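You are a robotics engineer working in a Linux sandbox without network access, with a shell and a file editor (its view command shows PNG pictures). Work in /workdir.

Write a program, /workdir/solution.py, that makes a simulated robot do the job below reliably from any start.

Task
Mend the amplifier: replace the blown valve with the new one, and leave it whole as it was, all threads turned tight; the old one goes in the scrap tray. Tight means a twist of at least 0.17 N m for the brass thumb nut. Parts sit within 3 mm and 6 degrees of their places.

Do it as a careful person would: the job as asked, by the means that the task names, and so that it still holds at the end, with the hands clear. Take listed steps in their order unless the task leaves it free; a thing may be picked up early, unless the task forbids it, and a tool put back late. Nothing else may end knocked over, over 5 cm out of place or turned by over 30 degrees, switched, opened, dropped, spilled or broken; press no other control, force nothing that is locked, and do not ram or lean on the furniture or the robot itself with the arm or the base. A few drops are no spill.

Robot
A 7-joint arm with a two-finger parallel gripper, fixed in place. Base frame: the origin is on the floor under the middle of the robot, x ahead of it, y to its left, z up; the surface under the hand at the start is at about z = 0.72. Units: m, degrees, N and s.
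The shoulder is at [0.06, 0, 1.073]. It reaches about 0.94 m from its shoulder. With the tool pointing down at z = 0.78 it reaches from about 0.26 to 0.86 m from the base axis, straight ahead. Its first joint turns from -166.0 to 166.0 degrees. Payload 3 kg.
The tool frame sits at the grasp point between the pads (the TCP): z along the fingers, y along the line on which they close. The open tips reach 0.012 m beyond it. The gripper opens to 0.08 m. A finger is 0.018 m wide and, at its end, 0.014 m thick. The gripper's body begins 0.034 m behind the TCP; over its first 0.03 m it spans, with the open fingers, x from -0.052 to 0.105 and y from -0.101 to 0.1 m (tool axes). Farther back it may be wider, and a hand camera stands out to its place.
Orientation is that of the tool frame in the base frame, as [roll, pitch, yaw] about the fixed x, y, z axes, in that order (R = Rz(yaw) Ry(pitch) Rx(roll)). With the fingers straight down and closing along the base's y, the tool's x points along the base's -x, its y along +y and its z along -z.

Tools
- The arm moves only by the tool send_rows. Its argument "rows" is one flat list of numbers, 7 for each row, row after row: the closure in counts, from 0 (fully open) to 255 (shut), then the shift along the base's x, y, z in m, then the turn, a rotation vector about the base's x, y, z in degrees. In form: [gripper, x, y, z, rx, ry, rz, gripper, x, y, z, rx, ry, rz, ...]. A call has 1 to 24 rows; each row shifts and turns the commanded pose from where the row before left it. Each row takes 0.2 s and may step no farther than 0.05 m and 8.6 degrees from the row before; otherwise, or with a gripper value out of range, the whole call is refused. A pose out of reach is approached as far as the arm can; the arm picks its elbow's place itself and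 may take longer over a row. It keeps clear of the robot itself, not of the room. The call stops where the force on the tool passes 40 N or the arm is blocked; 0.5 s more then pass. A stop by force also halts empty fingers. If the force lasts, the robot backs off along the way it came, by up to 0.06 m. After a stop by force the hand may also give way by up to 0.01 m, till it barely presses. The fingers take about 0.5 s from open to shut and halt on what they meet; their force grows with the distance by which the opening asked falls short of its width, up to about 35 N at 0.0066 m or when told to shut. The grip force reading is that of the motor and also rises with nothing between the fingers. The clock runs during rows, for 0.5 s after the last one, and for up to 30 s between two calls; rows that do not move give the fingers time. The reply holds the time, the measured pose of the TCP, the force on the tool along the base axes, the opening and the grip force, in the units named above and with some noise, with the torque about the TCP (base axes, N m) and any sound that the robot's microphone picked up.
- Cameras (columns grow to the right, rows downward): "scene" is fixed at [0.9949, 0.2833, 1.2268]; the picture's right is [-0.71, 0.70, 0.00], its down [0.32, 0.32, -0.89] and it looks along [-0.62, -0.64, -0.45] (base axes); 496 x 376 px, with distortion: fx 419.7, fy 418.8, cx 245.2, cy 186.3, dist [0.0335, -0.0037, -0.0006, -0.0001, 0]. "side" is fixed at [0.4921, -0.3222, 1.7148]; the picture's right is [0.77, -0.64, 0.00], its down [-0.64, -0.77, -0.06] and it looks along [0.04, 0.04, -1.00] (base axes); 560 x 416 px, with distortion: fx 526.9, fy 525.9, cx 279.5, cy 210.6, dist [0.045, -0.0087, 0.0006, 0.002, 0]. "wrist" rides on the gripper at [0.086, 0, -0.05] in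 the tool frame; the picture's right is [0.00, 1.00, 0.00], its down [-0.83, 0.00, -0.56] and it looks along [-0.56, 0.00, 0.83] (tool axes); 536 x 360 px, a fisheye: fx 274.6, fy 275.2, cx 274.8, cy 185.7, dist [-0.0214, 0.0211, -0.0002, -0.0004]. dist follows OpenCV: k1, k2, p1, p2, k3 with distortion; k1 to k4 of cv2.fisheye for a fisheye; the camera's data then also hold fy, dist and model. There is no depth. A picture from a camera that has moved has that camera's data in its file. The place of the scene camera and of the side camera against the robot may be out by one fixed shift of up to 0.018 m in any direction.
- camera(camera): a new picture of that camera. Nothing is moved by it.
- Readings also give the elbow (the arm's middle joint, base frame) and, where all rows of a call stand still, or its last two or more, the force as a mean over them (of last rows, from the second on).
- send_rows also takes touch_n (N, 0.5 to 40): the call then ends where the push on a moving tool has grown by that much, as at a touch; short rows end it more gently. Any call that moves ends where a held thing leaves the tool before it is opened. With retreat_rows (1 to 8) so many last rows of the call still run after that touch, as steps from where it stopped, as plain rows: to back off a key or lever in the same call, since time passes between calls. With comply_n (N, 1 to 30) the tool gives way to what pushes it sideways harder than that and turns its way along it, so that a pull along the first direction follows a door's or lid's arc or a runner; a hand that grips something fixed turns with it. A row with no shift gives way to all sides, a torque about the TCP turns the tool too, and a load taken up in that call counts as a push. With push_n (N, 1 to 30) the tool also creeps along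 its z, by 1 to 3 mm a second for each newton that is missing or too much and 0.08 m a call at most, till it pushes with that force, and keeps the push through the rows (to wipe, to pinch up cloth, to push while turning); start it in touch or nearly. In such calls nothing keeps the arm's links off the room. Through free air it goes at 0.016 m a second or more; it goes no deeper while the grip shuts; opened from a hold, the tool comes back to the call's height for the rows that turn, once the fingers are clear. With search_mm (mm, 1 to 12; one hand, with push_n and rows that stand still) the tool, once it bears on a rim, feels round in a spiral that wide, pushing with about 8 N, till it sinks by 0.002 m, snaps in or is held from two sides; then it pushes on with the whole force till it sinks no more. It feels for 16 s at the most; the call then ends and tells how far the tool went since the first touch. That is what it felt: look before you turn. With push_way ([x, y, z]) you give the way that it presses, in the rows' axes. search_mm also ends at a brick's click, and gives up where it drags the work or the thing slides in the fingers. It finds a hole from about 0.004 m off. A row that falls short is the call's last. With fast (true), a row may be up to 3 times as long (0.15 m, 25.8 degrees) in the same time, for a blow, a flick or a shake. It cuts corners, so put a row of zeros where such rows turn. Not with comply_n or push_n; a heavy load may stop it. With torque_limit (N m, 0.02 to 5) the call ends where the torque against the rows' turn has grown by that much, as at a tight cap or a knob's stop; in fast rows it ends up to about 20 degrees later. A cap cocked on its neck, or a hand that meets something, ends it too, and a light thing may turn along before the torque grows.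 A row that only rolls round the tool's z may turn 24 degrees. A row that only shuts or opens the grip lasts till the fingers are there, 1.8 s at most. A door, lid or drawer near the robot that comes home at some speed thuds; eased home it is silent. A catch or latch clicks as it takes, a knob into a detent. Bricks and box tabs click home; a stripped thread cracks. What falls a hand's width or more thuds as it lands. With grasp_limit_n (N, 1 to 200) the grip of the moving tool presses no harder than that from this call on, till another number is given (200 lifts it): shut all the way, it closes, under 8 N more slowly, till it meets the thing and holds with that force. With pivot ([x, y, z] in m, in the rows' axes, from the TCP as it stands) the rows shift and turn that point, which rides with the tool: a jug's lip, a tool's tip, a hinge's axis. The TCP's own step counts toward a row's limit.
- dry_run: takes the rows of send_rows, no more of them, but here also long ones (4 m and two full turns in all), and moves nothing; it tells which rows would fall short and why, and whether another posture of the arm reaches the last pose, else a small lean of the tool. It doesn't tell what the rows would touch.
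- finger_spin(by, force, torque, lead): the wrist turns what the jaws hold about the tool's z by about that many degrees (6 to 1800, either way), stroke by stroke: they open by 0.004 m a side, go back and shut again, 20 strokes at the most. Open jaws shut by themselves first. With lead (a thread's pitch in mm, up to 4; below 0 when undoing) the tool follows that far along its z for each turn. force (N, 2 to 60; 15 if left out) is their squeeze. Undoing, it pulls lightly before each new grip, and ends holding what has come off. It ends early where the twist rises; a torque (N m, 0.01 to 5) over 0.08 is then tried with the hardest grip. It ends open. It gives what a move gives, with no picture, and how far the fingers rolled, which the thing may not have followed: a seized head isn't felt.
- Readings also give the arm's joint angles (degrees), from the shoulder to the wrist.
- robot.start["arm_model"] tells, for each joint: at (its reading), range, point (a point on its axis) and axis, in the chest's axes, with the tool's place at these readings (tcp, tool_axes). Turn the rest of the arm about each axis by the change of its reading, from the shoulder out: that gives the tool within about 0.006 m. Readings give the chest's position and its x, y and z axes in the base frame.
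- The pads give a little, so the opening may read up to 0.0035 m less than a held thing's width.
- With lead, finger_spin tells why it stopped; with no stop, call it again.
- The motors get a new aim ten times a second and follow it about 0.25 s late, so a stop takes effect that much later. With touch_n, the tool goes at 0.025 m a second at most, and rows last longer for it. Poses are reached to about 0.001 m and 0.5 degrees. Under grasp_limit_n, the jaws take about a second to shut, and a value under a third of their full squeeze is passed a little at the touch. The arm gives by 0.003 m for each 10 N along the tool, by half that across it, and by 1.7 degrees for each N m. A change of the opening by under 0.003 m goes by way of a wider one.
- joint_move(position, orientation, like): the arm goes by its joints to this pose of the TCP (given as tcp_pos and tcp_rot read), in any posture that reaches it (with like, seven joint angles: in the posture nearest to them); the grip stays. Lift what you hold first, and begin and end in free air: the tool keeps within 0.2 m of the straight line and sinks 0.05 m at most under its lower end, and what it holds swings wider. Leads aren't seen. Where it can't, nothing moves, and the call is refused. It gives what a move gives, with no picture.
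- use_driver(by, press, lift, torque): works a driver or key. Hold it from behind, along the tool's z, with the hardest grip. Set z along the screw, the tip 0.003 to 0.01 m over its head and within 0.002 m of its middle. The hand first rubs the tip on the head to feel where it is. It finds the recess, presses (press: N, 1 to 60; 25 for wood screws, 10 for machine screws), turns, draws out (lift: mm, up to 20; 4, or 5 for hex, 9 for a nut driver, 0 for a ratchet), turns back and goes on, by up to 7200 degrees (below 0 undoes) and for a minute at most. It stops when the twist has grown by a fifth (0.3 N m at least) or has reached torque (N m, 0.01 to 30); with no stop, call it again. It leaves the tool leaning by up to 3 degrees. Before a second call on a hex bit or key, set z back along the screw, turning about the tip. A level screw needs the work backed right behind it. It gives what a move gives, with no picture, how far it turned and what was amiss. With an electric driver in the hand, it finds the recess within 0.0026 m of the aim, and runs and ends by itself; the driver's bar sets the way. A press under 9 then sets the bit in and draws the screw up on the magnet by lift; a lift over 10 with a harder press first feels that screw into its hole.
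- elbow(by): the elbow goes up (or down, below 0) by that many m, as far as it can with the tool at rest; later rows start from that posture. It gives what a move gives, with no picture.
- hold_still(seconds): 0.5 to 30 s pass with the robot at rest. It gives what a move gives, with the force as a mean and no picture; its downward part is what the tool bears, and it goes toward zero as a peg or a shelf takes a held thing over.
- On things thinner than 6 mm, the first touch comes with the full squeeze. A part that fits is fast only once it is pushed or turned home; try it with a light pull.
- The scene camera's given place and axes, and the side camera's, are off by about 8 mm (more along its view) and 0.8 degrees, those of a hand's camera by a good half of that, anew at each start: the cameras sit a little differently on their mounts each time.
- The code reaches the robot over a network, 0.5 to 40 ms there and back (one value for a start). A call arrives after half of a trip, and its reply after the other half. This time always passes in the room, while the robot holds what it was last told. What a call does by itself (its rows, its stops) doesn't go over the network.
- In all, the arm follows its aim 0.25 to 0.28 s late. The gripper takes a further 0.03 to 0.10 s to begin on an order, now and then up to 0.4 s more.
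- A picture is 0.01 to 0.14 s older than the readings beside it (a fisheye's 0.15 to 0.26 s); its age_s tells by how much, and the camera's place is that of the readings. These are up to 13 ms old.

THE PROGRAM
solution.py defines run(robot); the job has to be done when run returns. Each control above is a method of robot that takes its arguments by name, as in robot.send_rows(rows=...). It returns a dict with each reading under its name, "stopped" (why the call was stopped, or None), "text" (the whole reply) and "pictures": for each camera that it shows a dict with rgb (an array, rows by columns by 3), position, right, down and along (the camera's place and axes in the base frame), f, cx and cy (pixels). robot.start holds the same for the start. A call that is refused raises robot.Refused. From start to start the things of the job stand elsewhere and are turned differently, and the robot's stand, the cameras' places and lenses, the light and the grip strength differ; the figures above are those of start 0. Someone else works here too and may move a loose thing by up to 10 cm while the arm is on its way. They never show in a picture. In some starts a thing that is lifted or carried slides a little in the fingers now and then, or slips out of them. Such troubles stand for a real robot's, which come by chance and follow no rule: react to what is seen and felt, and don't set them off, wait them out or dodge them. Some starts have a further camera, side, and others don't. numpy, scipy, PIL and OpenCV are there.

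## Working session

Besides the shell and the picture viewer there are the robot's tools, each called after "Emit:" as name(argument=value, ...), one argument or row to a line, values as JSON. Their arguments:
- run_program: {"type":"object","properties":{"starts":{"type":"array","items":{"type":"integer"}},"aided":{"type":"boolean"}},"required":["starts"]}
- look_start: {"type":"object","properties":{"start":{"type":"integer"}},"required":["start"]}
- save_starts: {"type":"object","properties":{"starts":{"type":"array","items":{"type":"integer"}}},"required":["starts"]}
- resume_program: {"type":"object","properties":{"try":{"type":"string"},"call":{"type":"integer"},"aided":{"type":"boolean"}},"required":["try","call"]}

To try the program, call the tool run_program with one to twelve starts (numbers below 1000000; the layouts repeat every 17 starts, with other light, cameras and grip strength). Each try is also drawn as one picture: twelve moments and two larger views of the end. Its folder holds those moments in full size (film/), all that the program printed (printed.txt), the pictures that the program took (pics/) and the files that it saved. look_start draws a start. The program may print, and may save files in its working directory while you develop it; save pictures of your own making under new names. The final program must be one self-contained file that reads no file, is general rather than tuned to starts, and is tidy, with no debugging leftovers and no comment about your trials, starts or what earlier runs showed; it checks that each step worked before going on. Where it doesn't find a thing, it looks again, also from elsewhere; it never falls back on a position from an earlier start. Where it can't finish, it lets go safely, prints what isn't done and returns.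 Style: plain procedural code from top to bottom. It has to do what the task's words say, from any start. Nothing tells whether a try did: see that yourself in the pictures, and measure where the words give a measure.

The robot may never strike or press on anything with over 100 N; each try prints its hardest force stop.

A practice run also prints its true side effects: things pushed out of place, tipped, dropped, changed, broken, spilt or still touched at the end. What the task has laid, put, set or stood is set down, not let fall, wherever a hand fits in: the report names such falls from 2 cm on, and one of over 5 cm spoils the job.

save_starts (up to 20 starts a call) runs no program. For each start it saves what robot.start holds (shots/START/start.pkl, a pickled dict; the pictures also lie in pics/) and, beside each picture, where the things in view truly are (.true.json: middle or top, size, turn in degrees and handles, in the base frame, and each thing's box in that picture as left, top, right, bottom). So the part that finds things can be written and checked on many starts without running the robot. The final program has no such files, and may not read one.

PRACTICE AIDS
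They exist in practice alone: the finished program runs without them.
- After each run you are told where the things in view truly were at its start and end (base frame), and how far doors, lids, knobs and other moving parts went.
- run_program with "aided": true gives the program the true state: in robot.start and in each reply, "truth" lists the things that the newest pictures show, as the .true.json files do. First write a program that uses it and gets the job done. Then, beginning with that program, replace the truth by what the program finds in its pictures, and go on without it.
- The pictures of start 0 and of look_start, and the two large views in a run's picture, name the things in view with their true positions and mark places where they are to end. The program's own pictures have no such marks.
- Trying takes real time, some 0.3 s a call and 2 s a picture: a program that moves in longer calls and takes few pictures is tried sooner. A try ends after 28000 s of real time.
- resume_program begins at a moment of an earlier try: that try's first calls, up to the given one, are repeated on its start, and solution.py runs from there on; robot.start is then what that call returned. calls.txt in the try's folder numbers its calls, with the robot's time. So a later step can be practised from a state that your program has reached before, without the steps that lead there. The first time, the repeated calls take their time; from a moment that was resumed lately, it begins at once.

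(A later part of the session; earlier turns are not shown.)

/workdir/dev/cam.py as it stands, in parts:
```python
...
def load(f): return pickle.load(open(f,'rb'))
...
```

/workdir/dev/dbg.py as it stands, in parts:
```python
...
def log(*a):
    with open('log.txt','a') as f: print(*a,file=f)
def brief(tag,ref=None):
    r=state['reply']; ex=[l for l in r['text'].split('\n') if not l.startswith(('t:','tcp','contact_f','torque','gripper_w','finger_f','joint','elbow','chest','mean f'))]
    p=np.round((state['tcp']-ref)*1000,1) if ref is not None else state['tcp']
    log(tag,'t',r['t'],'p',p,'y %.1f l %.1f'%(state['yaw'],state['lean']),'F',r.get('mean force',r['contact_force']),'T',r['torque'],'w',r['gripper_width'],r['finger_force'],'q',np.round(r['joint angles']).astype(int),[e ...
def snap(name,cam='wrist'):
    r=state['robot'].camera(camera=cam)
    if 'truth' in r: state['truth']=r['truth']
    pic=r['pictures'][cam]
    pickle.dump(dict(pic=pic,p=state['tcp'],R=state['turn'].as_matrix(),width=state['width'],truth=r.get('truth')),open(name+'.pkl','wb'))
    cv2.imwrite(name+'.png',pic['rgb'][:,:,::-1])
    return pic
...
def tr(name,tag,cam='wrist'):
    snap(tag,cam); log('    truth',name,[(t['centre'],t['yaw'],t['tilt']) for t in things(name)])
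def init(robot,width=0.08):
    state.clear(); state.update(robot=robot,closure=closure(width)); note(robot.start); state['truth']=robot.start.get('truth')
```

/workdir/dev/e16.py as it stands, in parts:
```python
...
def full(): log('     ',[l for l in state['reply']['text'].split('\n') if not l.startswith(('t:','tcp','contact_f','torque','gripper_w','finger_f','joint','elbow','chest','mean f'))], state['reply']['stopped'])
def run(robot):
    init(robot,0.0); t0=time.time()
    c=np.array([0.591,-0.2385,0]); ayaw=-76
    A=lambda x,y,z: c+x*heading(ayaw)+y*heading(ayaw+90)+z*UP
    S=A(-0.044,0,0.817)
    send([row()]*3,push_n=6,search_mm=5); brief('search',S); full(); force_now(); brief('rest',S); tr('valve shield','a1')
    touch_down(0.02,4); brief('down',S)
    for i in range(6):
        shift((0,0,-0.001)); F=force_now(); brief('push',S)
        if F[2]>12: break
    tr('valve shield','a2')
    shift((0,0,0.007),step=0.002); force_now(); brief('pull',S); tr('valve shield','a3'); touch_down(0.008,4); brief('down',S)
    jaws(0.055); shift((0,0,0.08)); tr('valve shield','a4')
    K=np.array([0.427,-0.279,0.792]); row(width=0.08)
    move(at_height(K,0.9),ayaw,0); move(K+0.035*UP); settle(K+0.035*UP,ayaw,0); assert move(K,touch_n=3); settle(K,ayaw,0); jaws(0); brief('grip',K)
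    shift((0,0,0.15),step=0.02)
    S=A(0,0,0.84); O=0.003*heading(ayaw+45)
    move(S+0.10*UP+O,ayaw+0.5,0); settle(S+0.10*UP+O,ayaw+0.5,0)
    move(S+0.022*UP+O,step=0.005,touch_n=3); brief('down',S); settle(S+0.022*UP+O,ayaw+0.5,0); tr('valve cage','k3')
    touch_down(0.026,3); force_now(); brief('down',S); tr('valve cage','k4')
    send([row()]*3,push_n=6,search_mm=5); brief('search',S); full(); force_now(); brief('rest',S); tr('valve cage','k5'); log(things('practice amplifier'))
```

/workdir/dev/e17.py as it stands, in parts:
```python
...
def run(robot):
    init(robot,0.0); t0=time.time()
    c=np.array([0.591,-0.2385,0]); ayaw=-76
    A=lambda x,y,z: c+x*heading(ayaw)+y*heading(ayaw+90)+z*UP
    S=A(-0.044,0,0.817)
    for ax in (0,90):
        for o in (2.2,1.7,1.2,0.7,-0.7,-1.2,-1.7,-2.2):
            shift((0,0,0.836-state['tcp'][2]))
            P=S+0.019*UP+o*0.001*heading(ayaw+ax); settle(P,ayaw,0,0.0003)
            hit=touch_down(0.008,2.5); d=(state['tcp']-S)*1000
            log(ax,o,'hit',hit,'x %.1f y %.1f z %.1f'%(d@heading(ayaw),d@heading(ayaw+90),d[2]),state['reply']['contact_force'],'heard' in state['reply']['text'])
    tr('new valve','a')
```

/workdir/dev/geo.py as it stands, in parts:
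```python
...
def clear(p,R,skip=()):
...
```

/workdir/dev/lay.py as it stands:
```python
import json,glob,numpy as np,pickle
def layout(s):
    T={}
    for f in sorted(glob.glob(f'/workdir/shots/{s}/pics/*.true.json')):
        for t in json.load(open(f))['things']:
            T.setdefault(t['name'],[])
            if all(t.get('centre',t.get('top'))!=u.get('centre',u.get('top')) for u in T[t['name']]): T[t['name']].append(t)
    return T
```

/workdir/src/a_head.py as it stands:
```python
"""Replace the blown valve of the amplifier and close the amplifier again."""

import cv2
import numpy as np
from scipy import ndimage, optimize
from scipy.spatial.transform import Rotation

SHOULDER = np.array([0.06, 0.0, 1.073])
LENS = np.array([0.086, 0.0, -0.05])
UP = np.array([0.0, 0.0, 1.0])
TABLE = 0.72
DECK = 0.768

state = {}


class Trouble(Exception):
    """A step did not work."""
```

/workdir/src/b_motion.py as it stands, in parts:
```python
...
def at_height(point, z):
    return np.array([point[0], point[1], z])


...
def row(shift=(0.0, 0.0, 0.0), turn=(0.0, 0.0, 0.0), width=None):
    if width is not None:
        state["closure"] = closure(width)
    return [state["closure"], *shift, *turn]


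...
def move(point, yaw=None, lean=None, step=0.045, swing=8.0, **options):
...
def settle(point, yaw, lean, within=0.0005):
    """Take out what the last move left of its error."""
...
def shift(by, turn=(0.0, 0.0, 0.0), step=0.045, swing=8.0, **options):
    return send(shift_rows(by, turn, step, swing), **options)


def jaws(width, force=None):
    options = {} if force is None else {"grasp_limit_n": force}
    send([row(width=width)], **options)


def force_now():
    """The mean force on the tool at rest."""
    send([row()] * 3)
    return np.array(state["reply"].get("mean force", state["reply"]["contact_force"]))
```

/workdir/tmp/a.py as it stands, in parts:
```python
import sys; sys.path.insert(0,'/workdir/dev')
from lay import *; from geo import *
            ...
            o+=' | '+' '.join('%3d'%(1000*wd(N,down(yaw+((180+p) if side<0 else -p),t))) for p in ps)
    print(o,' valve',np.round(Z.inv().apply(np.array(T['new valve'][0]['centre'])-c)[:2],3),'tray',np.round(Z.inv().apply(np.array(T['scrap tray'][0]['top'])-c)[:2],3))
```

```bash
cd /workdir; cat > dev/plan_map.py <<'EOF'
import sys; sys.path.insert(0,'/workdir/dev')
from lay import *; import cv2
ims=[]
for s in range(17):
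    T=layout(s); im=np.full((390,330,3),255,np.uint8)
    px=lambda p:(int(p[0]*260+20),int(195-p[1]*260))
    for r in (.42,.6,.8): cv2.circle(im,px((0,0)),int(r*260),(220,220,220),1)
    col={'practice amplifier':(0,0,200),'valve cage':(0,0,0),'scrap tray':(0,190,230),'spare valve holder':(30,90,160),'new valve':(255,0,0),'boom microphone':(200,0,200)}
    for n,L in T.items():
        for t in L:
            if 'centre' not in t: continue
            c=t['centre']; a=np.radians(t['yaw']); R=np.array([[np.cos(a),-np.sin(a)],[np.sin(a),np.cos(a)]])
            P=np.array([[-1,-1],[1,-1],[1,1],[-1,1]])*np.array(t['size'][:2])/2@R.T+c[:2]
            cv2.polylines(im,[np.array([px(p) for p in P])],True,col.get(n,(130,130,130)),2 if n in('new valve','boom microphone') else 1)
    cv2.putText(im,str(s),(5,15),0,.5,(0,0,0),1); cv2.rectangle(im,(0,0),(329,389),(0,0,0),1); ims.append(im)
ims.append(ims[0]*0)
cv2.imwrite('/tmp/m.png',np.vstack([np.hstack(ims[i:i+6]) for i in (0,6,12)]))
print(set(n for s in range(17) for n in layout(s)))
for s in (7,15,4): print(layout(s)['new valve'])
EOF
python dev/plan_map.py
```

```text
{'valve cage', 'practice amplifier', 'spare valve holder', 'blown valve', 'scrap tray', 'valve shield', 'boom microphone', 'brass thumb nut', 'new valve', 'tall output valve'}
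[{'name': 'new valve', 'centre': [0.581, 0.189, 0.731], 'size': [0.022, 0.022, 0.056], 'yaw': -176.0, 'tilt': 90, 'foot_top_z': [0.716, 0.746], 'box': [159, 297, 178, 317]}]
[{'name': 'new valve', 'centre': [0.585, 0.434, 0.731], 'size': [0.022, 0.022, 0.056], 'yaw': -136.0, 'tilt': 90, 'foot_top_z': [0.715, 0.746], 'box': [190, 270, 205, 284]}]
[{'name': 'new valve', 'centre': [0.486, 0.496, 0.756], 'size': [0.022, 0.022, 0.056], 'yaw': -24.0, 'tilt': 0, 'foot_top_z': [0.728, 0.784], 'box': [108, 307, 126, 339]}]
```

View /tmp/m.png

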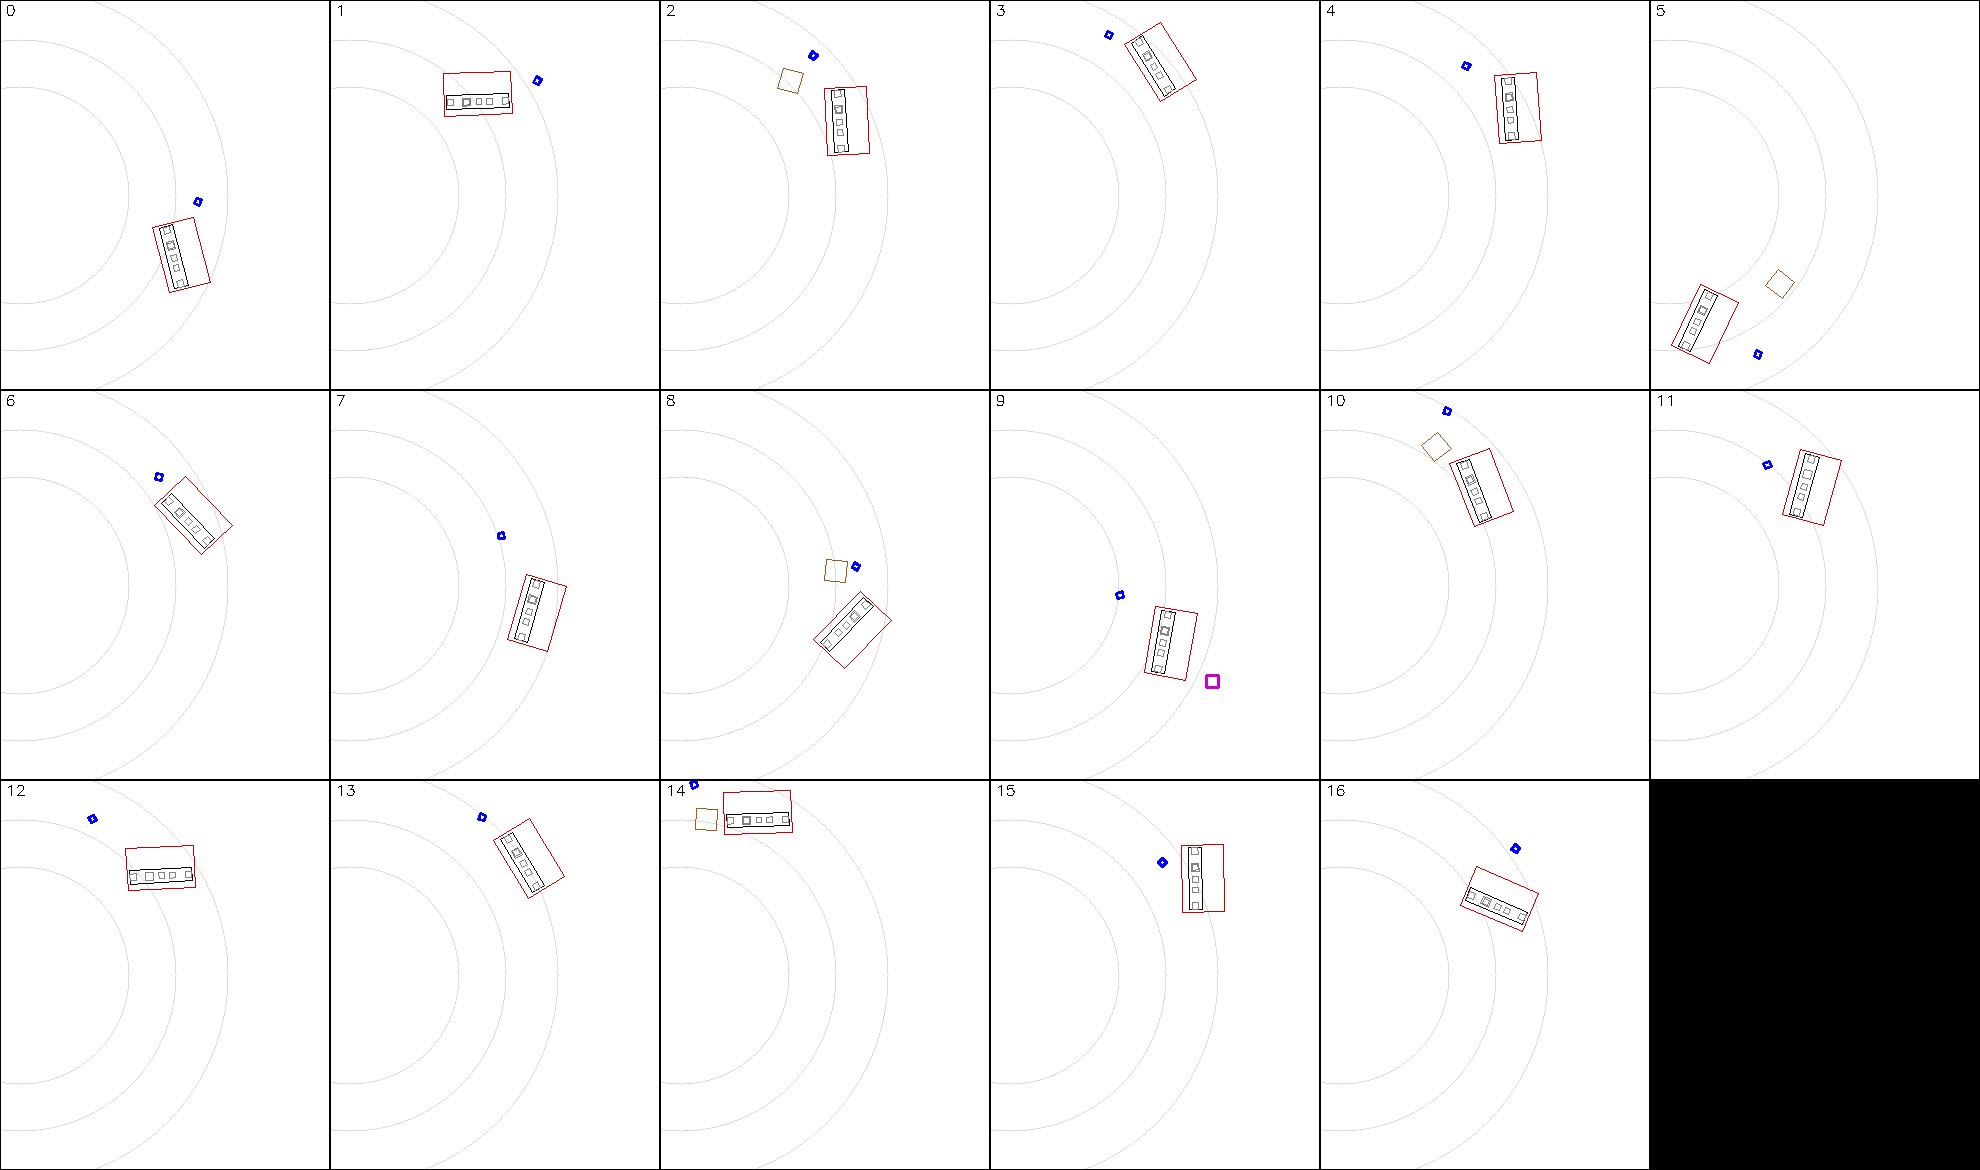

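```bash
cd /workdir; ls shots/0/pics shots/3/pics; python - <<'EOF'
import cv2,numpy as np,pickle,sys
sys.path.insert(0,'dev'); from cam import *; from lay import *
ims=[]
for s in range(17):
    d=pickle.load(open(f'shots/{s}/start.pkl','rb')); im=d['pictures']['wrist']['rgb'][:,:,::-1].copy()
    im=cv2.resize(im,None,fx=.75,fy=.75,interpolation=cv2.INTER_AREA); cv2.putText(im,str(s),(5,18),0,.6,(0,255,255),2); ims.append(im)
    T=layout(s); tr=T['scrap tray'][0]; print(s,np.round(d['tcp_pos'],2),np.round(d['tcp_rot']),list(d['pictures']),'tray',tr.get('top',tr.get('centre')),tr['yaw'])
while len(ims)%5: ims.append(ims[0]*0)
cv2.imwrite('/tmp/m.png',np.vstack([np.hstack(ims[i:i+5]) for i in range(0,20,5)]))
EOF
```

```text
shots/0/pics:
000_scene.json
000_scene.png
000_scene.true.json
000_side.json
000_side.png
000_side.true.json
000_wrist.json
000_wrist.png
000_wrist.true.json

shots/3/pics:
000_scene.json
000_scene.png
000_scene.true.json
000_side.json
000_side.png
000_side.true.json
000_wrist.json
000_wrist.png
000_wrist.true.json
0 [ 0.42 -0.21  1.12] [-180.    0.  180.] ['scene', 'wrist', 'side'] tray [0.587, -0.484, 0.724] 3.0
1 [0.39 0.02 1.14] [-180.    0.  180.] ['scene', 'wrist', 'side'] tray [0.766, 0.297, 0.724] -30.0
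2 [0.41 0.27 1.04] [180.   0. 180.] ['scene', 'wrist', 'side'] tray [0.856, 0.124, 0.724] -31.0
3 [0.39 0.14 1.08] [-180.    0. -180.] ['scene', 'wrist', 'side'] tray [0.706, 0.271, 0.724] -51.0
4 [0.49 0.07 1.1 ] [180.   0. 180.] ['scene', 'wrist', 'side'] tray [0.851, 0.13, 0.724] -67.0
5 [ 0.23 -0.35  1.1 ] [ 180.    0. -180.] ['scene', 'wrist', 'side'] tray [0.293, -0.715, 0.724] -59.0
6 [0.38 0.04 1.08] [-180.    0.  180.] ['scene', 'wrist', 'side'] tray [0.871, 0.094, 0.724] -43.0
7 [ 0.38 -0.24  1.13] [-180.    0. -180.] ['scene', 'wrist', 'side'] tray [0.664, -0.347, 0.724] -84.0
8 [0.47 0.13 1.05] [-180.    0. -180.] ['scene', 'wrist', 'side'] tray [0.672, -0.457, 0.724] 57.0
9 [ 0.41 -0.18  1.09] [180.   0. 180.] ['scene', 'wrist', 'side'] tray [0.574, -0.462, 0.724] -107.0
10 [0.36 0.38 1.11] [-180.    0. -180.] ['scene', 'wrist', 'side'] tray [0.73, 0.215, 0.724] -34.0
11 [0.48 0.07 1.04] [ 180.    0. -180.] ['scene', 'wrist', 'side'] tray [0.823, 0.276, 0.724] -104.0
12 [0.31 0.27 1.14] [-180.    0.  180.] ['scene', 'wrist', 'side'] tray [0.75, 0.22, 0.724] -71.0
13 [0.37 0.17 1.08] [ 180.    0. -180.] ['scene', 'wrist', 'side'] tray [0.812, 0.237, 0.724] -40.0
14 [0.24 0.46 1.06] [-180.    0.  180.] ['scene', 'wrist', 'side'] tray [0.534, 0.616, 0.724] 7.0
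15 [0.22 0.35 1.06] [180.   0. 180.] ['scene', 'wrist', 'side'] tray [0.89, 0.138, 0.724] -43.0
16 [0.37 0.32 1.14] [-180.    0.  180.] ['scene', 'wrist', 'side'] tray [0.861, 0.194, 0.724] -47.0
```

View /tmp/m.png

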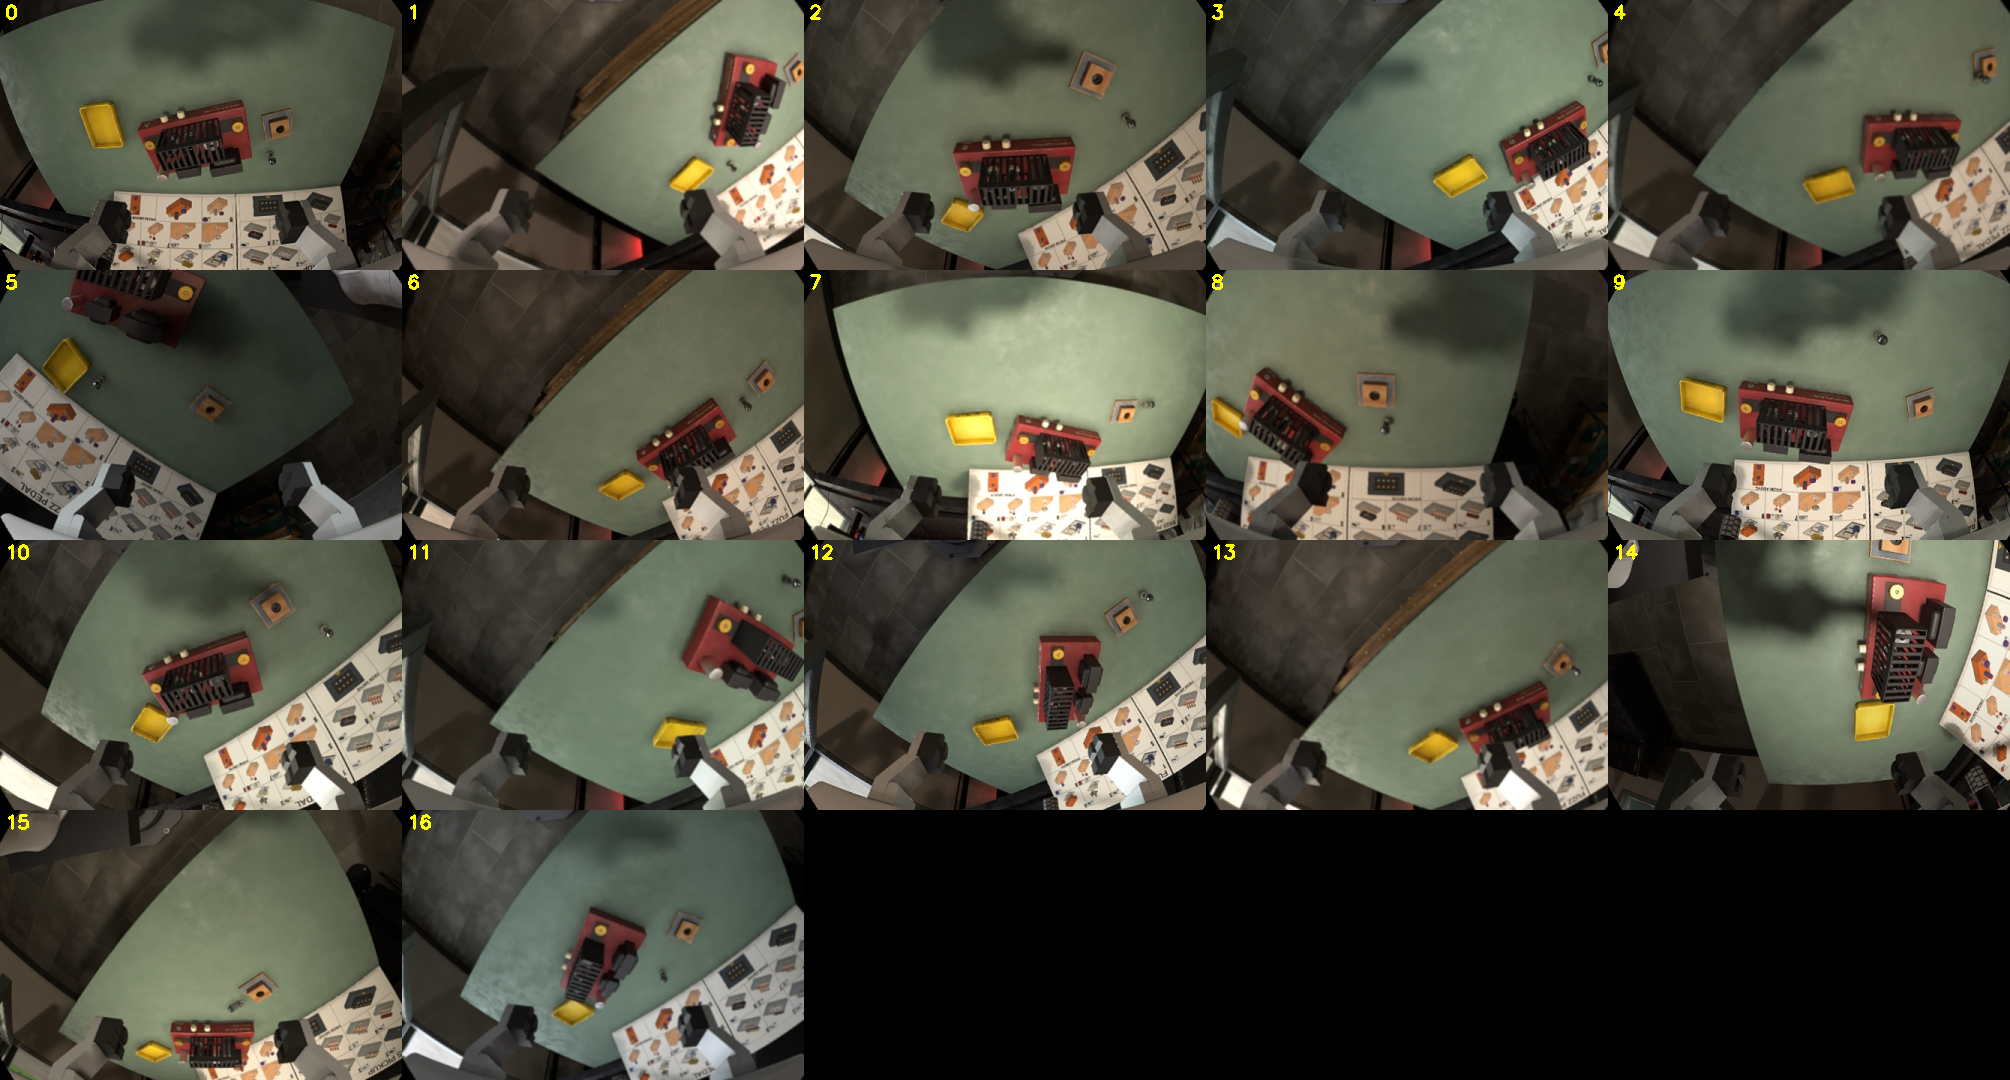

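```bash
cd /workdir; cat > dev/e23.py <<'EOF'
def run(robot):
    init(robot,0.08); log(robot.start['arm_model'])
    P=np.array([0.47,0.05,0.0])
    r=robot.dry_run(rows=[0,0.1,0,-0.2,0,0,0, 0,0.6,0,0,0,0,0]); log(r)
    r=robot.dry_run(rows=[0,0.0,0.25,-0.33,0,0,0, 0,0,0,0,0,-60,0]); log(r)
    row(width=0.023); move(at_height(P,0.9),110,0)
    for lean,z in ((0,.742),(-20,.745),(-25,.748),(-30,.755),(-36,.768),(-45,.785),(35,.745),(42,.745),(48,.746),(55,.752),(65,.762)):
        y=110 if lean<=0 else 70
        move(at_height(P,0.81)); move(at_height(P,0.81),y,lean); settle(at_height(P,0.81),y,lean,0.002); move(at_height(P,z+0.002),step=0.02); 
        ok=shift((0,0,-0.028),step=0.0012,touch_n=2.5); force_now(); brief('lean %d %s'%(lean,ok))
    for w in (0.0,0.05,0.08):
        move(at_height(P,0.81)); jaws(w); move(at_height(P,0.80),110,0); move(at_height(P,0.745),step=0.02); ok=shift((0,0,-0.028),step=0.0012,touch_n=2.5); brief('width %.3f'%w)
    move(at_height(P,0.81))
EOF
cat src/a_head.py src/b_motion.py dev/dbg.py dev/e23.py > solution.py
```

```text
(no output)
```

Emit:
run_program(
  starts=[0],
)

```text
start 0: the program ran to its end; ended at 127 s after 76 calls; force stops 0; side effects: none; picture: runs/027_start0/film.png
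truly, at the start (base frame, m): practice amplifier middle [0.621, -0.231, 0.775], turned -76.0 degrees; valve cage middle [0.592, -0.238, 0.812], turned -76.0 degrees; tall output valve middle [0.593, -0.242, 0.807], turned -76.0 degrees; tall output valve middle [0.602, -0.281, 0.807], turned -76.0 degrees; new valve middle [0.684, -0.026, 0.748], turned -18.0 degrees; valve shield middle [0.581, -0.195, 0.799], turned -76.0 degrees; brass thumb nut middle [0.566, -0.135, 0.777], turned -76.0 degrees; brass thumb nut middle [0.617, -0.341, 0.777], turned -76.0 degrees; blown valve middle [0.581, -0.195, 0.797], turned -76.0 degrees; scrap tray top [0.587, -0.484, 0.724], turned 3.0 degrees
truly, at the end (base frame, m): practice amplifier middle [0.621, -0.231, 0.775], turned -76.0 degrees; valve cage middle [0.592, -0.238, 0.812], turned -76.0 degrees; tall output valve middle [0.593, -0.242, 0.807], turned -76.0 degrees; tall output valve middle [0.602, -0.281, 0.807], turned -76.0 degrees; new valve middle [0.684, -0.026, 0.748], turned -18.0 degrees; valve shield middle [0.581, -0.195, 0.799], turned -76.0 degrees; brass thumb nut middle [0.566, -0.135, 0.777], turned -76.0 degrees; brass thumb nut middle [0.617, -0.341, 0.777], turned -76.0 degrees; blown valve middle [0.581, -0.195, 0.797], turned -76.0 degrees; scrap tray top [0.587, -0.484, 0.724], turned 3.0 degrees; spare valve holder middle [0.594, -0.016, 0.733], turned -74.0 degrees
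```

```bash
cd /workdir; cut -c1-1500 runs/027_start0/log.txt | sed -E 's/stopped in row.*//'
```

```text
{'at': [-19.41, -25.14, -9.29, 136.32, -4.23, 68.6, -26.31], 'range': [[-164.0, 164.0], [-99.0, 99.0], [-164.0, 164.0], [6.0, 174.0], [-164.0, 164.0], [-33.0, 179.0], [-209.0, 119.0]], 'point': [[0.06, 0.0, 0.0], [0.06, 0.0, 0.0], [-0.0666, 0.0446, 0.2861], [-0.0015, 0.0076, 0.3207], [0.3432, -0.1695, 0.257], [0.3432, -0.1695, 0.257], [0.4221, -0.2085, 0.15]], 'axis': [[0.0, 0.0, 1.0], [0.3323, 0.9432, 0.0], [-0.4007, 0.1412, 0.9053], [0.4658, 0.8822, 0.0686], [0.8347, -0.4123, -0.3651], [0.4429, 0.8966, 0.0], [-0.0002, 0.0001, -1.0]], 'slides': [False, False, False, False, False, False, False], 'tcp': [0.4221, -0.2085, 0.05], 'tool_axes': [[-1.0, -0.0004, 0.0002], [-0.0004, 1.0, 0.0001], [-0.0002, 0.0001, -1.0]]}
{'stopped': None, 'text': 'would fall short: row 2 (row 2: the arm is stretched; short by 0.285 m and 0.0 degrees; no clear posture reaches the last pose from here)', 'would fall short': 'row 2 (row 2: the arm is stretched; short by 0.285 m and 0.0 degrees; no clear posture reaches the last pose from here)', 'pictures': {}}
{'stopped': None, 'text': 'would fall short: row 2 (row 2: joint 5, 7 at its end (1 is at the shoulder); short by 0.001 m and 15.0 degrees; another posture of the arm reaches the last pose)', 'would fall short': 'row 2 (row 2: joint 5, 7 at its end (1 is at the shoulder); short by 0.001 m and 15.0 degrees; another posture of the arm reaches the last pose)', 'pictures': {}}
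lean 0 False t 11.5 p [0.47   0.0509 0.7323] y 110.1 l -0.1 F [-0.09, 0.17, 0.09] T [0.03, -0.01, -0.01] w 0.0235 0.2 q [   9   27   -1  149    6    4 -108] 
lean -20 False t 19.9 p [0.4703 0.0505 0.7346] y 109.9 l -19.9 F [-0.16, 0.05, 0.03] T [0.04, 0.03, 0.03] w 0.0235 0.1 q [  -8   28   13  143   41   21 -146] 
lean -25 False t 27.9 p [0.4698 0.0495 0.7349] y 110.0 l -24.9 F [-0.22, -0.13, -0.01] T [0.01, -0.01, -0.01] w 0.0235 0.0 q [ -11   28   13  141   43   26 -150] 
lean -30 False t 37.2 p [0.4689 0.0499 0.7351] y 110.1 l -29.9 F [0.06, 0.09, 0.45] T [-0.01, -0.05, -0.01] w 0.0235 0.1 q [ -14   29   14  140   44   31 -153] 
lean -36 True t 47.2 p [0.4703 0.0509 0.7405] y 110.1 l -36.1 F [0.04, -0.37, -0.25] T [0.04, 0.0, 0.04] w 0.0235 0.2 q [ -16   30   14  137   45   38 -156] 
lean -45 True t 57.2 p [0.4694 0.0501 0.7585] y 110.1 l -44.9 F [0.02, -0.13, 0.09] T [0.02, -0.01, 0.04] w 0.0235 0.2 q [ -20   30   14  135   45   49 -157] 
lean 35 False t 67.1 p [0.4703 0.0503 0.7352] y 69.9 l 34.6 F [-0.13, 0.0, 0.0] T [-0.01, -0.01, 0.04] w 0.0235 0.0 q [ 40  33 -22 135 -24  38 -30] 
lean 42 False t 75.7 p [0.4699 0.0502 0.7352] y 69.8 l 41.8 F [-0.1, 0.47, 0.13] T [-0.02, 0.0, -0.04] w 0.0235 0.0 q [ 40  36 -21 131 -26  47 -27] 
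lean 48 False t 84.6 p [0.4701 0.0504 0.7348] y 70.1 l 48.0 F [0.04, -0.12, 0.2] T [-0.05, 0.0, -0.01] w 0.0235 0.1 q [ 41  38 -20 128 -28  53 -25] 
lean 55 False t 92.8 p [0.4703 0.0496 0.7369] y 70.1 l 55.0 F [-0.03, 0.02, 0.07] T [0.05, -0.01, 0.03] w 0.0235 0.1 q [ 42  42 -19 124 -29  61 -23] 
lean 65 False t 101.2 p [0.4693 0.0496 0.7482] y 70.1 l 65.0 F [-0.3, -0.08, 0.23] T [0.02, 0.01, 0.01] w 0.0235 0.0 q [ 43  45 -18 118 -30  72 -22] 
width 0.000 t 110.5 p [0.4699 0.0495 0.7322] y 110.1 l 0.1 F [-0.3, -0.9, 2.4] T [0.04, -0.01, 0.0] w 0.0 24.5 q [  4  27   1 149  -9   4 -96] ['
width 0.050 t 117.9 p [0.4697 0.049  0.7324] y 110.1 l 0.1 F [0.2, 0.1, 0.5] T [-0.01, -0.04, -0.03] w 0.0495 0.1 q [  3  27   2 149 -12   4 -94] ['
width 0.080 t 125.4 p [0.4711 0.0502 0.7327] y 110.1 l 0.1 F [0.0, 0.5, 0.5] T [-0.01, -0.03, 0.0] w 0.0798 0.0 q [  2  27   2 149 -14   4 -93] ['
```

```bash
cd /workdir
cat > src/a_head.py <<'EOF'
"""Replace the blown valve of the amplifier and close the amplifier again."""

import cv2
import numpy as np
from scipy import ndimage, optimize
from scipy.spatial.transform import Rotation

SHOULDER = np.array([0.06, 0.0, 1.073])
LENS = np.array([0.086, 0.0, -0.05])
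UP = np.array([0.0, 0.0, 1.0])
TABLE = 0.72

# The amplifier's frame lies on the table under the cage: x along the cage, y to the back.
DECK = 0.048
STUDS = {"left nut": -0.106, "right nut": 0.106}
SOCKET = -0.044

# Solids are rounded upright blocks: middle x and y, half sizes x and y, corner radius, bottom, top.
SOLIDS = {
    "amplifier": [(0.0, 0.036, 0.13, 0.074, 0.0, 0.0, DECK),
                  (0.04, -0.045, 0.035, 0.007, 0.0, 0.012, 0.036),
                  (-0.062, 0.078, 0.036, 0.016, 0.0, DECK, 0.11),
                  (-0.062, 0.078, 0.028, 0.028, 0.0, DECK, 0.10),
                  (0.032, 0.078, 0.028, 0.016, 0.0, DECK, 0.098),
                  (0.032, 0.078, 0.02, 0.026, 0.0, DECK, 0.09),
                  (0.1, 0.08, 0.0, 0.0, 0.013, DECK, 0.098),
                  (0.004, 0.0, 0.0, 0.0, 0.011, DECK, 0.122),
                  (0.044, 0.0, 0.0, 0.0, 0.011, DECK, 0.122),
                  (SOCKET, 0.0, 0.0, 0.0, 0.013, DECK, 0.064),
                  (-0.106, 0.0, 0.0, 0.0, 0.003, DECK, 0.064),
                  (0.106, 0.0, 0.0, 0.0, 0.003, DECK, 0.064)],
    "cage": [(0.0, 0.0, 0.066, 0.026, 0.0, 0.0, 0.088), (0.0, 0.0, 0.12, 0.014, 0.0, 0.0, 0.002)],
    "shield": [(0.0, 0.0, 0.0, 0.0, 0.015, 0.0, 0.062)],
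    "valve": [(0.0, 0.0, 0.0, 0.0, 0.011, 0.0, 0.056)],
    "nut": [(0.0, 0.0, 0.0, 0.0, 0.012, 0.0, 0.014)],
    "tray": [(0.0, 0.0, 0.065, 0.05, 0.0, 0.0, 0.004),
             (0.0, 0.048, 0.065, 0.002, 0.0, 0.0, 0.028), (0.0, -0.048, 0.065, 0.002, 0.0, 0.0, 0.028),
             (0.063, 0.0, 0.002, 0.05, 0.0, 0.0, 0.028), (-0.063, 0.0, 0.002, 0.05, 0.0, 0.0, 0.028)],
    "holder": [(0.0, 0.0, 0.04, 0.04, 0.0, 0.0, 0.008), (0.0, 0.0, 0.023, 0.023, 0.0, 0.0, 0.026)],
}

state = {}
world = {}


class Trouble(Exception):
    """A step did not work."""


EOF
cat > src/b_motion.py <<'EOF'
# ---------------------------------------------------------------- geometry

def wrap(angle, around=0.0):
    return (angle - around + 180.0) % 360.0 - 180.0 + around


def heading(angle):
    return np.array([np.cos(np.radians(angle)), np.sin(np.radians(angle)), 0.0])


def direction(vector):
    return np.degrees(np.arctan2(vector[1], vector[0]))


def bearing(point):
    return direction(point - SHOULDER)


def at_height(point, z):
    return np.array([point[0], point[1], z])


def apart(one, other):
    return np.hypot(one[0] - other[0], one[1] - other[1])


def attitude(yaw, lean=0.0):
    """Fingers down, camera facing along yaw; the hand leans that way by lean."""
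    return Rotation.from_euler("ZY", [yaw, lean + 180.0], degrees=True)


def backward(yaw, lean):
    return np.sin(np.radians(lean)) * heading(yaw) + np.cos(np.radians(lean)) * UP


def kind(name):
    return name.split()[-1]


def thing(at, yaw=0.0, lying=False):
    """A place: the middle of the underside, and the turn (if lying, the way its top points)."""
    return {"at": np.array(at, float), "yaw": float(yaw), "lying": lying}


def local(place, points):
    """Points given in the frame of a place, in the base frame."""
    axes = np.array([heading(place["yaw"]), heading(place["yaw"] + 90.0), UP])
    return place["at"] + np.asarray(points, float) @ axes


def on_amplifier(x, y, z):
    return local(world["amplifier"], (x, y, z))


def solids(name, place):
    if place["lying"]:
        radius, height = SOLIDS[kind(name)][0][4], SOLIDS[kind(name)][0][6]
        return np.array([(0.0, 0.0, height / 2, radius, 0.0, 0.0, 2 * radius)])
    return np.array(SOLIDS[kind(name)])


def distance_to(name, place, points):
    """How far each point is from a thing; below zero inside it."""
    axes = np.array([heading(place["yaw"]), heading(place["yaw"] + 90.0), UP])
    inner = (np.asarray(points) - place["at"]) @ axes.T
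    x, y, z = inner[..., 0:1], inner[..., 1:2], inner[..., 2:3]
    cx, cy, half_x, half_y, radius, bottom, top = solids(name, place).T
    dx, dy = np.abs(x - cx) - half_x, np.abs(y - cy) - half_y
    side = np.hypot(np.maximum(dx, 0), np.maximum(dy, 0)) + np.minimum(np.maximum(dx, dy), 0) - radius
    over = np.maximum(bottom - z, z - top)
    return (np.hypot(np.maximum(side, 0), np.maximum(over, 0)) + np.minimum(np.maximum(side, over), 0)).min(axis=-1)


# ---------------------------------------------------------------- room for the hand and the arm

def loft(sections, step):
    """Points on a body given by sections (distance behind the TCP, x from, x to, y from, y to)."""
    sections = np.array(sections)
    points = []
    for back in np.linspace(sections[0, 0], sections[-1, 0], int(np.ptp(sections[:, 0]) / step) + 2):
        x0, x1, y0, y1 = (np.interp(back, sections[:, 0], sections[:, i]) for i in range(1, 5))
        xs, ys = np.linspace(x0, x1, int((x1 - x0) / step) + 2), np.linspace(y0, y1, int((y1 - y0) / step) + 2)
        points += [(x, y, -back) for x in xs for y in ys if back == sections[0, 0] or x in (x0, x1) or y in (y0, y1)]
    return np.array(points)


FINGER = loft([(-0.012, -0.009, 0.009, 0.0, 0.014), (0.008, -0.009, 0.009, 0.0, 0.016), (0.037, -0.011, 0.011, 0.0, 0.027)], 0.008)
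PALM = np.vstack([loft([(0.037, -0.018, 0.018, -0.101, 0.101), (0.07, -0.026, 0.026, -0.101, 0.101), (0.1, -0.032, 0.032, -0.098, 0.098)], 0.012),
                  loft([(0.045, -0.052, -0.02, -0.022, 0.022), (0.09, -0.052, -0.02, -0.022, 0.022)], 0.012),
                  loft([(0.043, 0.075, 0.097, -0.022, 0.022), (0.055, 0.07, 0.108, -0.022, 0.022), (0.085, 0.03, 0.11, -0.022, 0.022)], 0.012),
                  loft([(0.1, -0.045, 0.045, -0.045, 0.045), (0.2, -0.055, 0.055, -0.055, 0.055)], 0.025)])


def clearance(point, yaw, lean, width, skip=(), load=None):
    """The least gap between the hand, with the points of its load, and the things on the table."""
    finger = FINGER + (0.0, width / 2, 0.0)
    parts = [PALM, finger, finger * (1.0, -1.0, 1.0)] + ([] if load is None else [load])
    turn = attitude(yaw, lean)
    points = turn.apply(np.vstack(parts)) + point
    gap = (turn.apply(PALM) + point)[:, 2].min() - TABLE
    for name, place in world.items():
        if name not in skip and apart(place["at"], point) < 0.45:
            gap = min(gap, distance_to(name, place, points).min())
    return gap


def wrist_yaw(point, yaw):
    """The same yaw, written so that it lies in the range of the last joint."""
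    return wrap(yaw, bearing(point) + 45.0)


def arm_room(point, yaw, lean):
    """About the degrees left to the nearest limit of the arm: its stretch or a wrist joint's stop."""
    back = backward(yaw, lean)
    wrist = point + 0.207 * back - SHOULDER
    along = wrist @ back
    span = np.hypot(along, np.linalg.norm(wrist - along * back) - 0.088)
    tilt = np.arctan2(back @ heading(direction(wrist)), back[2])
    rise = np.arctan2(wrist[2] + 0.088 * np.sin(tilt), np.hypot(*wrist[:2]) - 0.088 * np.cos(tilt))
    forearm = rise - np.arccos(np.clip((0.0476 + span ** 2) / (0.7856 * span), -1.0, 1.0))
    bend = 78.0 + np.degrees(forearm + tilt)
    roll = 164.0 - abs(wrap(yaw - bearing(point) - 45.0))
    return min(2000.0 * (0.716 - span), bend + 22.0, roll)


def within_reach(point, yaw, lean=0.0):
    """The point, drawn toward the robot as far as the arm needs."""
    point = np.array(point, float)
    while arm_room(point, bearing(point), lean) < 25.0 and apart(point, SHOULDER) > 0.6:
        point -= 0.005 * heading(bearing(point))
    return point


# ---------------------------------------------------------------- moving the arm

def note(reply):
    turn = Rotation.from_euler("xyz", reply["tcp_rot"], degrees=True)
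    yaw = direction(turn.apply([0.0, 1.0, 0.0])) - 90.0
    back = turn.apply([0.0, 0.0, -1.0])
    tcp = np.array(reply["tcp_pos"])
    state.update(reply=reply, tcp=tcp, turn=turn, width=reply["gripper_width"], yaw=wrist_yaw(tcp, yaw),
                 lean=np.degrees(np.arctan2(back @ heading(yaw), back[2])))
    return reply


def row(shift=(0.0, 0.0, 0.0), turn=(0.0, 0.0, 0.0), width=None):
    """One row; a width, once given, holds for all later rows."""
    if width is not None:
        state["closure"] = float(np.clip(255.0 * (1.0 - width / 0.08), 0.0, 255.0))
    return [state["closure"], *shift, *turn]


def flat(rows):
    return [float(value) for one in rows for value in one]


def send(rows, **options):
    """Run the rows; true if they all ran."""
    for first in range(0, len(rows), 24):
        reply = note(state["robot"].send_rows(rows=flat(rows[first:first + 24]), **options))
        if reply["stopped"] or "out of reach" in reply["text"]:
            return False
    return True


def path_rows(poses, step=0.045, swing=8.0):
    """Rows that lead from the present pose through poses given as (point, yaw, lean)."""
    rows = []
    point, yaw, lean, turn = state["tcp"], state["yaw"], state["lean"], state["turn"]
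    for goal, goal_yaw, goal_lean in poses:
        goal_yaw = wrist_yaw(goal, goal_yaw)
        count = int(max(1, np.ceil(np.linalg.norm(goal - point) / step),
                        np.ceil(np.hypot(goal_yaw - yaw, goal_lean - lean) / swing)))
        askew = (turn * attitude(yaw, lean).inv()).as_rotvec()
        for part in np.arange(1, count + 1) / count:
            after = Rotation.from_rotvec(askew * (1 - part)) * attitude(yaw + part * (goal_yaw - yaw), lean + part * (goal_lean - lean))
            change = (after * turn.inv()).as_rotvec(degrees=True)
            rows.append(row((goal - point) / count, change * min(1.0, (swing + 0.5) / (np.linalg.norm(change) + 1e-9))))
            turn = after
        point, yaw, lean = goal, goal_yaw, goal_lean
    return rows


def shift_rows(by, turn=(0.0, 0.0, 0.0), step=0.045, swing=8.0):
    count = int(max(1, np.ceil(np.linalg.norm(by) / step), np.ceil(np.linalg.norm(turn) / swing)))
    return [row(np.asarray(by) / count, np.asarray(turn) / count)] * count


def shift(by, turn=(0.0, 0.0, 0.0), step=0.045, swing=8.0, **options):
    return send(shift_rows(by, turn, step, swing), **options)


def move(point, yaw, lean, step=0.045, **options):
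    return send(path_rows([(point, yaw, lean)], step) + [row()], **options)


def settle(point, yaw, lean, within=0.0005):
    """Take out what the last move left of its error."""
    for _ in range(4):
        miss = point - state["tcp"]
        angle = (attitude(yaw, lean) * state["turn"].inv()).as_rotvec(degrees=True)
        if np.linalg.norm(miss) < within and np.linalg.norm(angle) < 0.4:
            return
        gain = 1.0 if np.linalg.norm(miss) > 0.0015 else 0.7
        if not send(shift_rows(gain * miss, gain * angle) + [row()]):
            raise Trouble("the hand is held up")


def jaws(width, force=200.0):
    send([row(width=width)], grasp_limit_n=force)


def force_now():
    """The mean force on the tool at rest."""
    send([row()] * 3)
    return np.array(state["reply"].get("mean force", state["reply"]["contact_force"]))


def touch_down(depth, force=2.5):
    """Sink slowly; true if something was met."""
    return not shift((0.0, 0.0, -depth), step=0.0012, touch_n=force)


def path_gap(poses, width, skip, load):
    """The least clearance along the legs between the poses, and whether the arm can follow them."""
    gaps = []
    for (point, yaw, lean), (goal, goal_yaw, goal_lean) in zip(poses, poses[1:]):
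        yaw, goal_yaw = wrist_yaw(point, yaw), wrist_yaw(goal, goal_yaw)
        count = int(max(np.linalg.norm(goal - point) / 0.02, abs(goal_yaw - yaw) / 10.0, abs(goal_lean - lean) / 8.0)) + 1
        for part in np.arange(1, count + 1) / count:
            pose = (point + part * (goal - point), yaw + part * (goal_yaw - yaw), lean + part * (goal_lean - lean))
            gaps.append(clearance(*pose, width, skip, load) if arm_room(*pose) > 0.0 else -1.0)
    return min(gaps)


def travel(point, yaw, lean=0.0):
    """Go to a pose by the lowest way that is clear."""
    width, load = max(state["width"], 0.08 * (1.0 - state["closure"] / 255.0)), state.get("load")
    start, goal = (state["tcp"], state["yaw"], state["lean"]), (point, yaw, lean)
    need = min(0.02, clearance(*start, width, (), load) - 0.002, clearance(*goal, width, (), load) - 0.002)
    ways = [[goal]]
    lowest = min(start[0][2], point[2])
    for height in lowest + np.arange(0.0, 0.25, 0.02):
        over_start, over_goal = (at_height(p, max(p[2], height)) for p in (start[0], point))
        ways.append([(over_start, *start[1:]), (over_goal, yaw, lean), goal])
        inner_start, inner_goal = (p - max(0.0, apart(p, SHOULDER) - 0.62) * heading(bearing(p)) for p in (over_start, over_goal))
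        ways.append([(over_start, *start[1:]), (inner_start, start[1], 0.0), (inner_goal, yaw, 0.0), (over_goal, yaw, lean), goal])
    for way in ways:
        if path_gap([start] + way, width, (), load) < need:
            continue
        if "would fall short" in state["robot"].dry_run(rows=flat(path_rows(way, 0.3, 40.0))):
            continue
        if not send(path_rows(way, 0.045 if load is None else 0.03) + [row()]):
            raise Trouble("the hand met something on its way")
        return
    raise Trouble("there is no clear way for the hand")


EOF
cat > /tmp/t1.py <<'EOF'
exec(open('/workdir/src/a_head.py').read()+open('/workdir/src/b_motion.py').read())
import time
print(len(PALM),len(FINGER))
world['amplifier']=thing((0,0,TABLE)); world['cage']=thing((0,0,TABLE+DECK))
print(attitude(30,20).apply([0,0,-1]),backward(30,20),attitude(0,0).as_matrix().round(2))
print('psi',list(range(-30,100,10)))
t=time.time()
for side in (-1,1):
  for lean in (-15,-20,-25,-30,-35,25,35,45,55):
    out=[]
    for psi in range(-30,100,10):
        o=(180+psi if side<0 else -psi); y=o+(180 if lean<0 else 0)
        world['cage']['at'][2]=TABLE+DECK
        SOLIDS['cage']=SOLIDS['cage'][:1]; SOLIDS['amplifier']=SOLIDS['amplifier'][:10]
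        out.append(clearance(np.array([side*.106,0,.787]),y,lean,0.032))
    print(side,lean,np.round(np.array(out)*1000).astype(int))
print((time.time()-t)/(18*13))
EOF
python /tmp/t1.py
```

```text
616 96
[0.29619813 0.17101007 0.93969262] [0.29619813 0.17101007 0.93969262] [[-1.  0.  0.]
 [ 0.  1.  0.]
 [-0.  0. -1.]]
psi [-30, -20, -10, 0, 10, 20, 30, 40, 50, 60, 70, 80, 90]
-1 -15 [ -9  -6  -4   0  -2  -4  -4  -4  -2  -6 -13 -22 -22]
-1 -20 [-10  -6  -2   4   3   1   0   0   2  -3 -12 -19 -22]
-1 -25 [-12  -7  -2   4   4   4   4   4   4   0  -8 -15 -25]
-1 -30 [-10  -6  -2   4   4   4   4   4   4   3  -5 -12 -23]
-1 -35 [ -9  -5  -1   4   4   4   4   4   4   4  -2 -10 -20]
-1 25 [-12  -7  -2   2   2   2   2   2   2   0  -8 -15 -25]
-1 35 [ -9  -5  -1   4   4   4   4   4   4   4  -2 -10 -20]
-1 45 [-12  -4   4   4   4   4   4   4   4   4   4  -3 -13]
-1 55 [-7 -3  5  5  5  5  5  5  5  5  5  3 -6]
1 -15 [ -4  -4  -2   1  -2  -4  -4  -4  -2  -6 -13 -22 -22]
1 -20 [ -2  -2   2   5   3   1   0   0   2  -3 -12 -19 -22]
1 -25 [ -5  -3   0   4   4   4   4   4   4   0  -8 -15 -25]
1 -30 [ -8  -2   3   4   4   4   4   4   4   3  -5 -12 -23]
1 -35 [ -8  -4   3   4   4   4   4   4   4   4  -2 -10 -20]
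1 25 [ -5  -3   0   2   2   2   2   2   2   0  -8 -15 -25]
1 35 [ -8  -4   3   4   4   4   4   4   4   4  -2 -10 -20]
1 45 [ -7  -4   1   4   4   4   4   4   4   4   4  -3 -13]
1 55 [-8 -5  5  5  5  5  5  5  5  5  5  3 -6]
0.00037307413215311163
```

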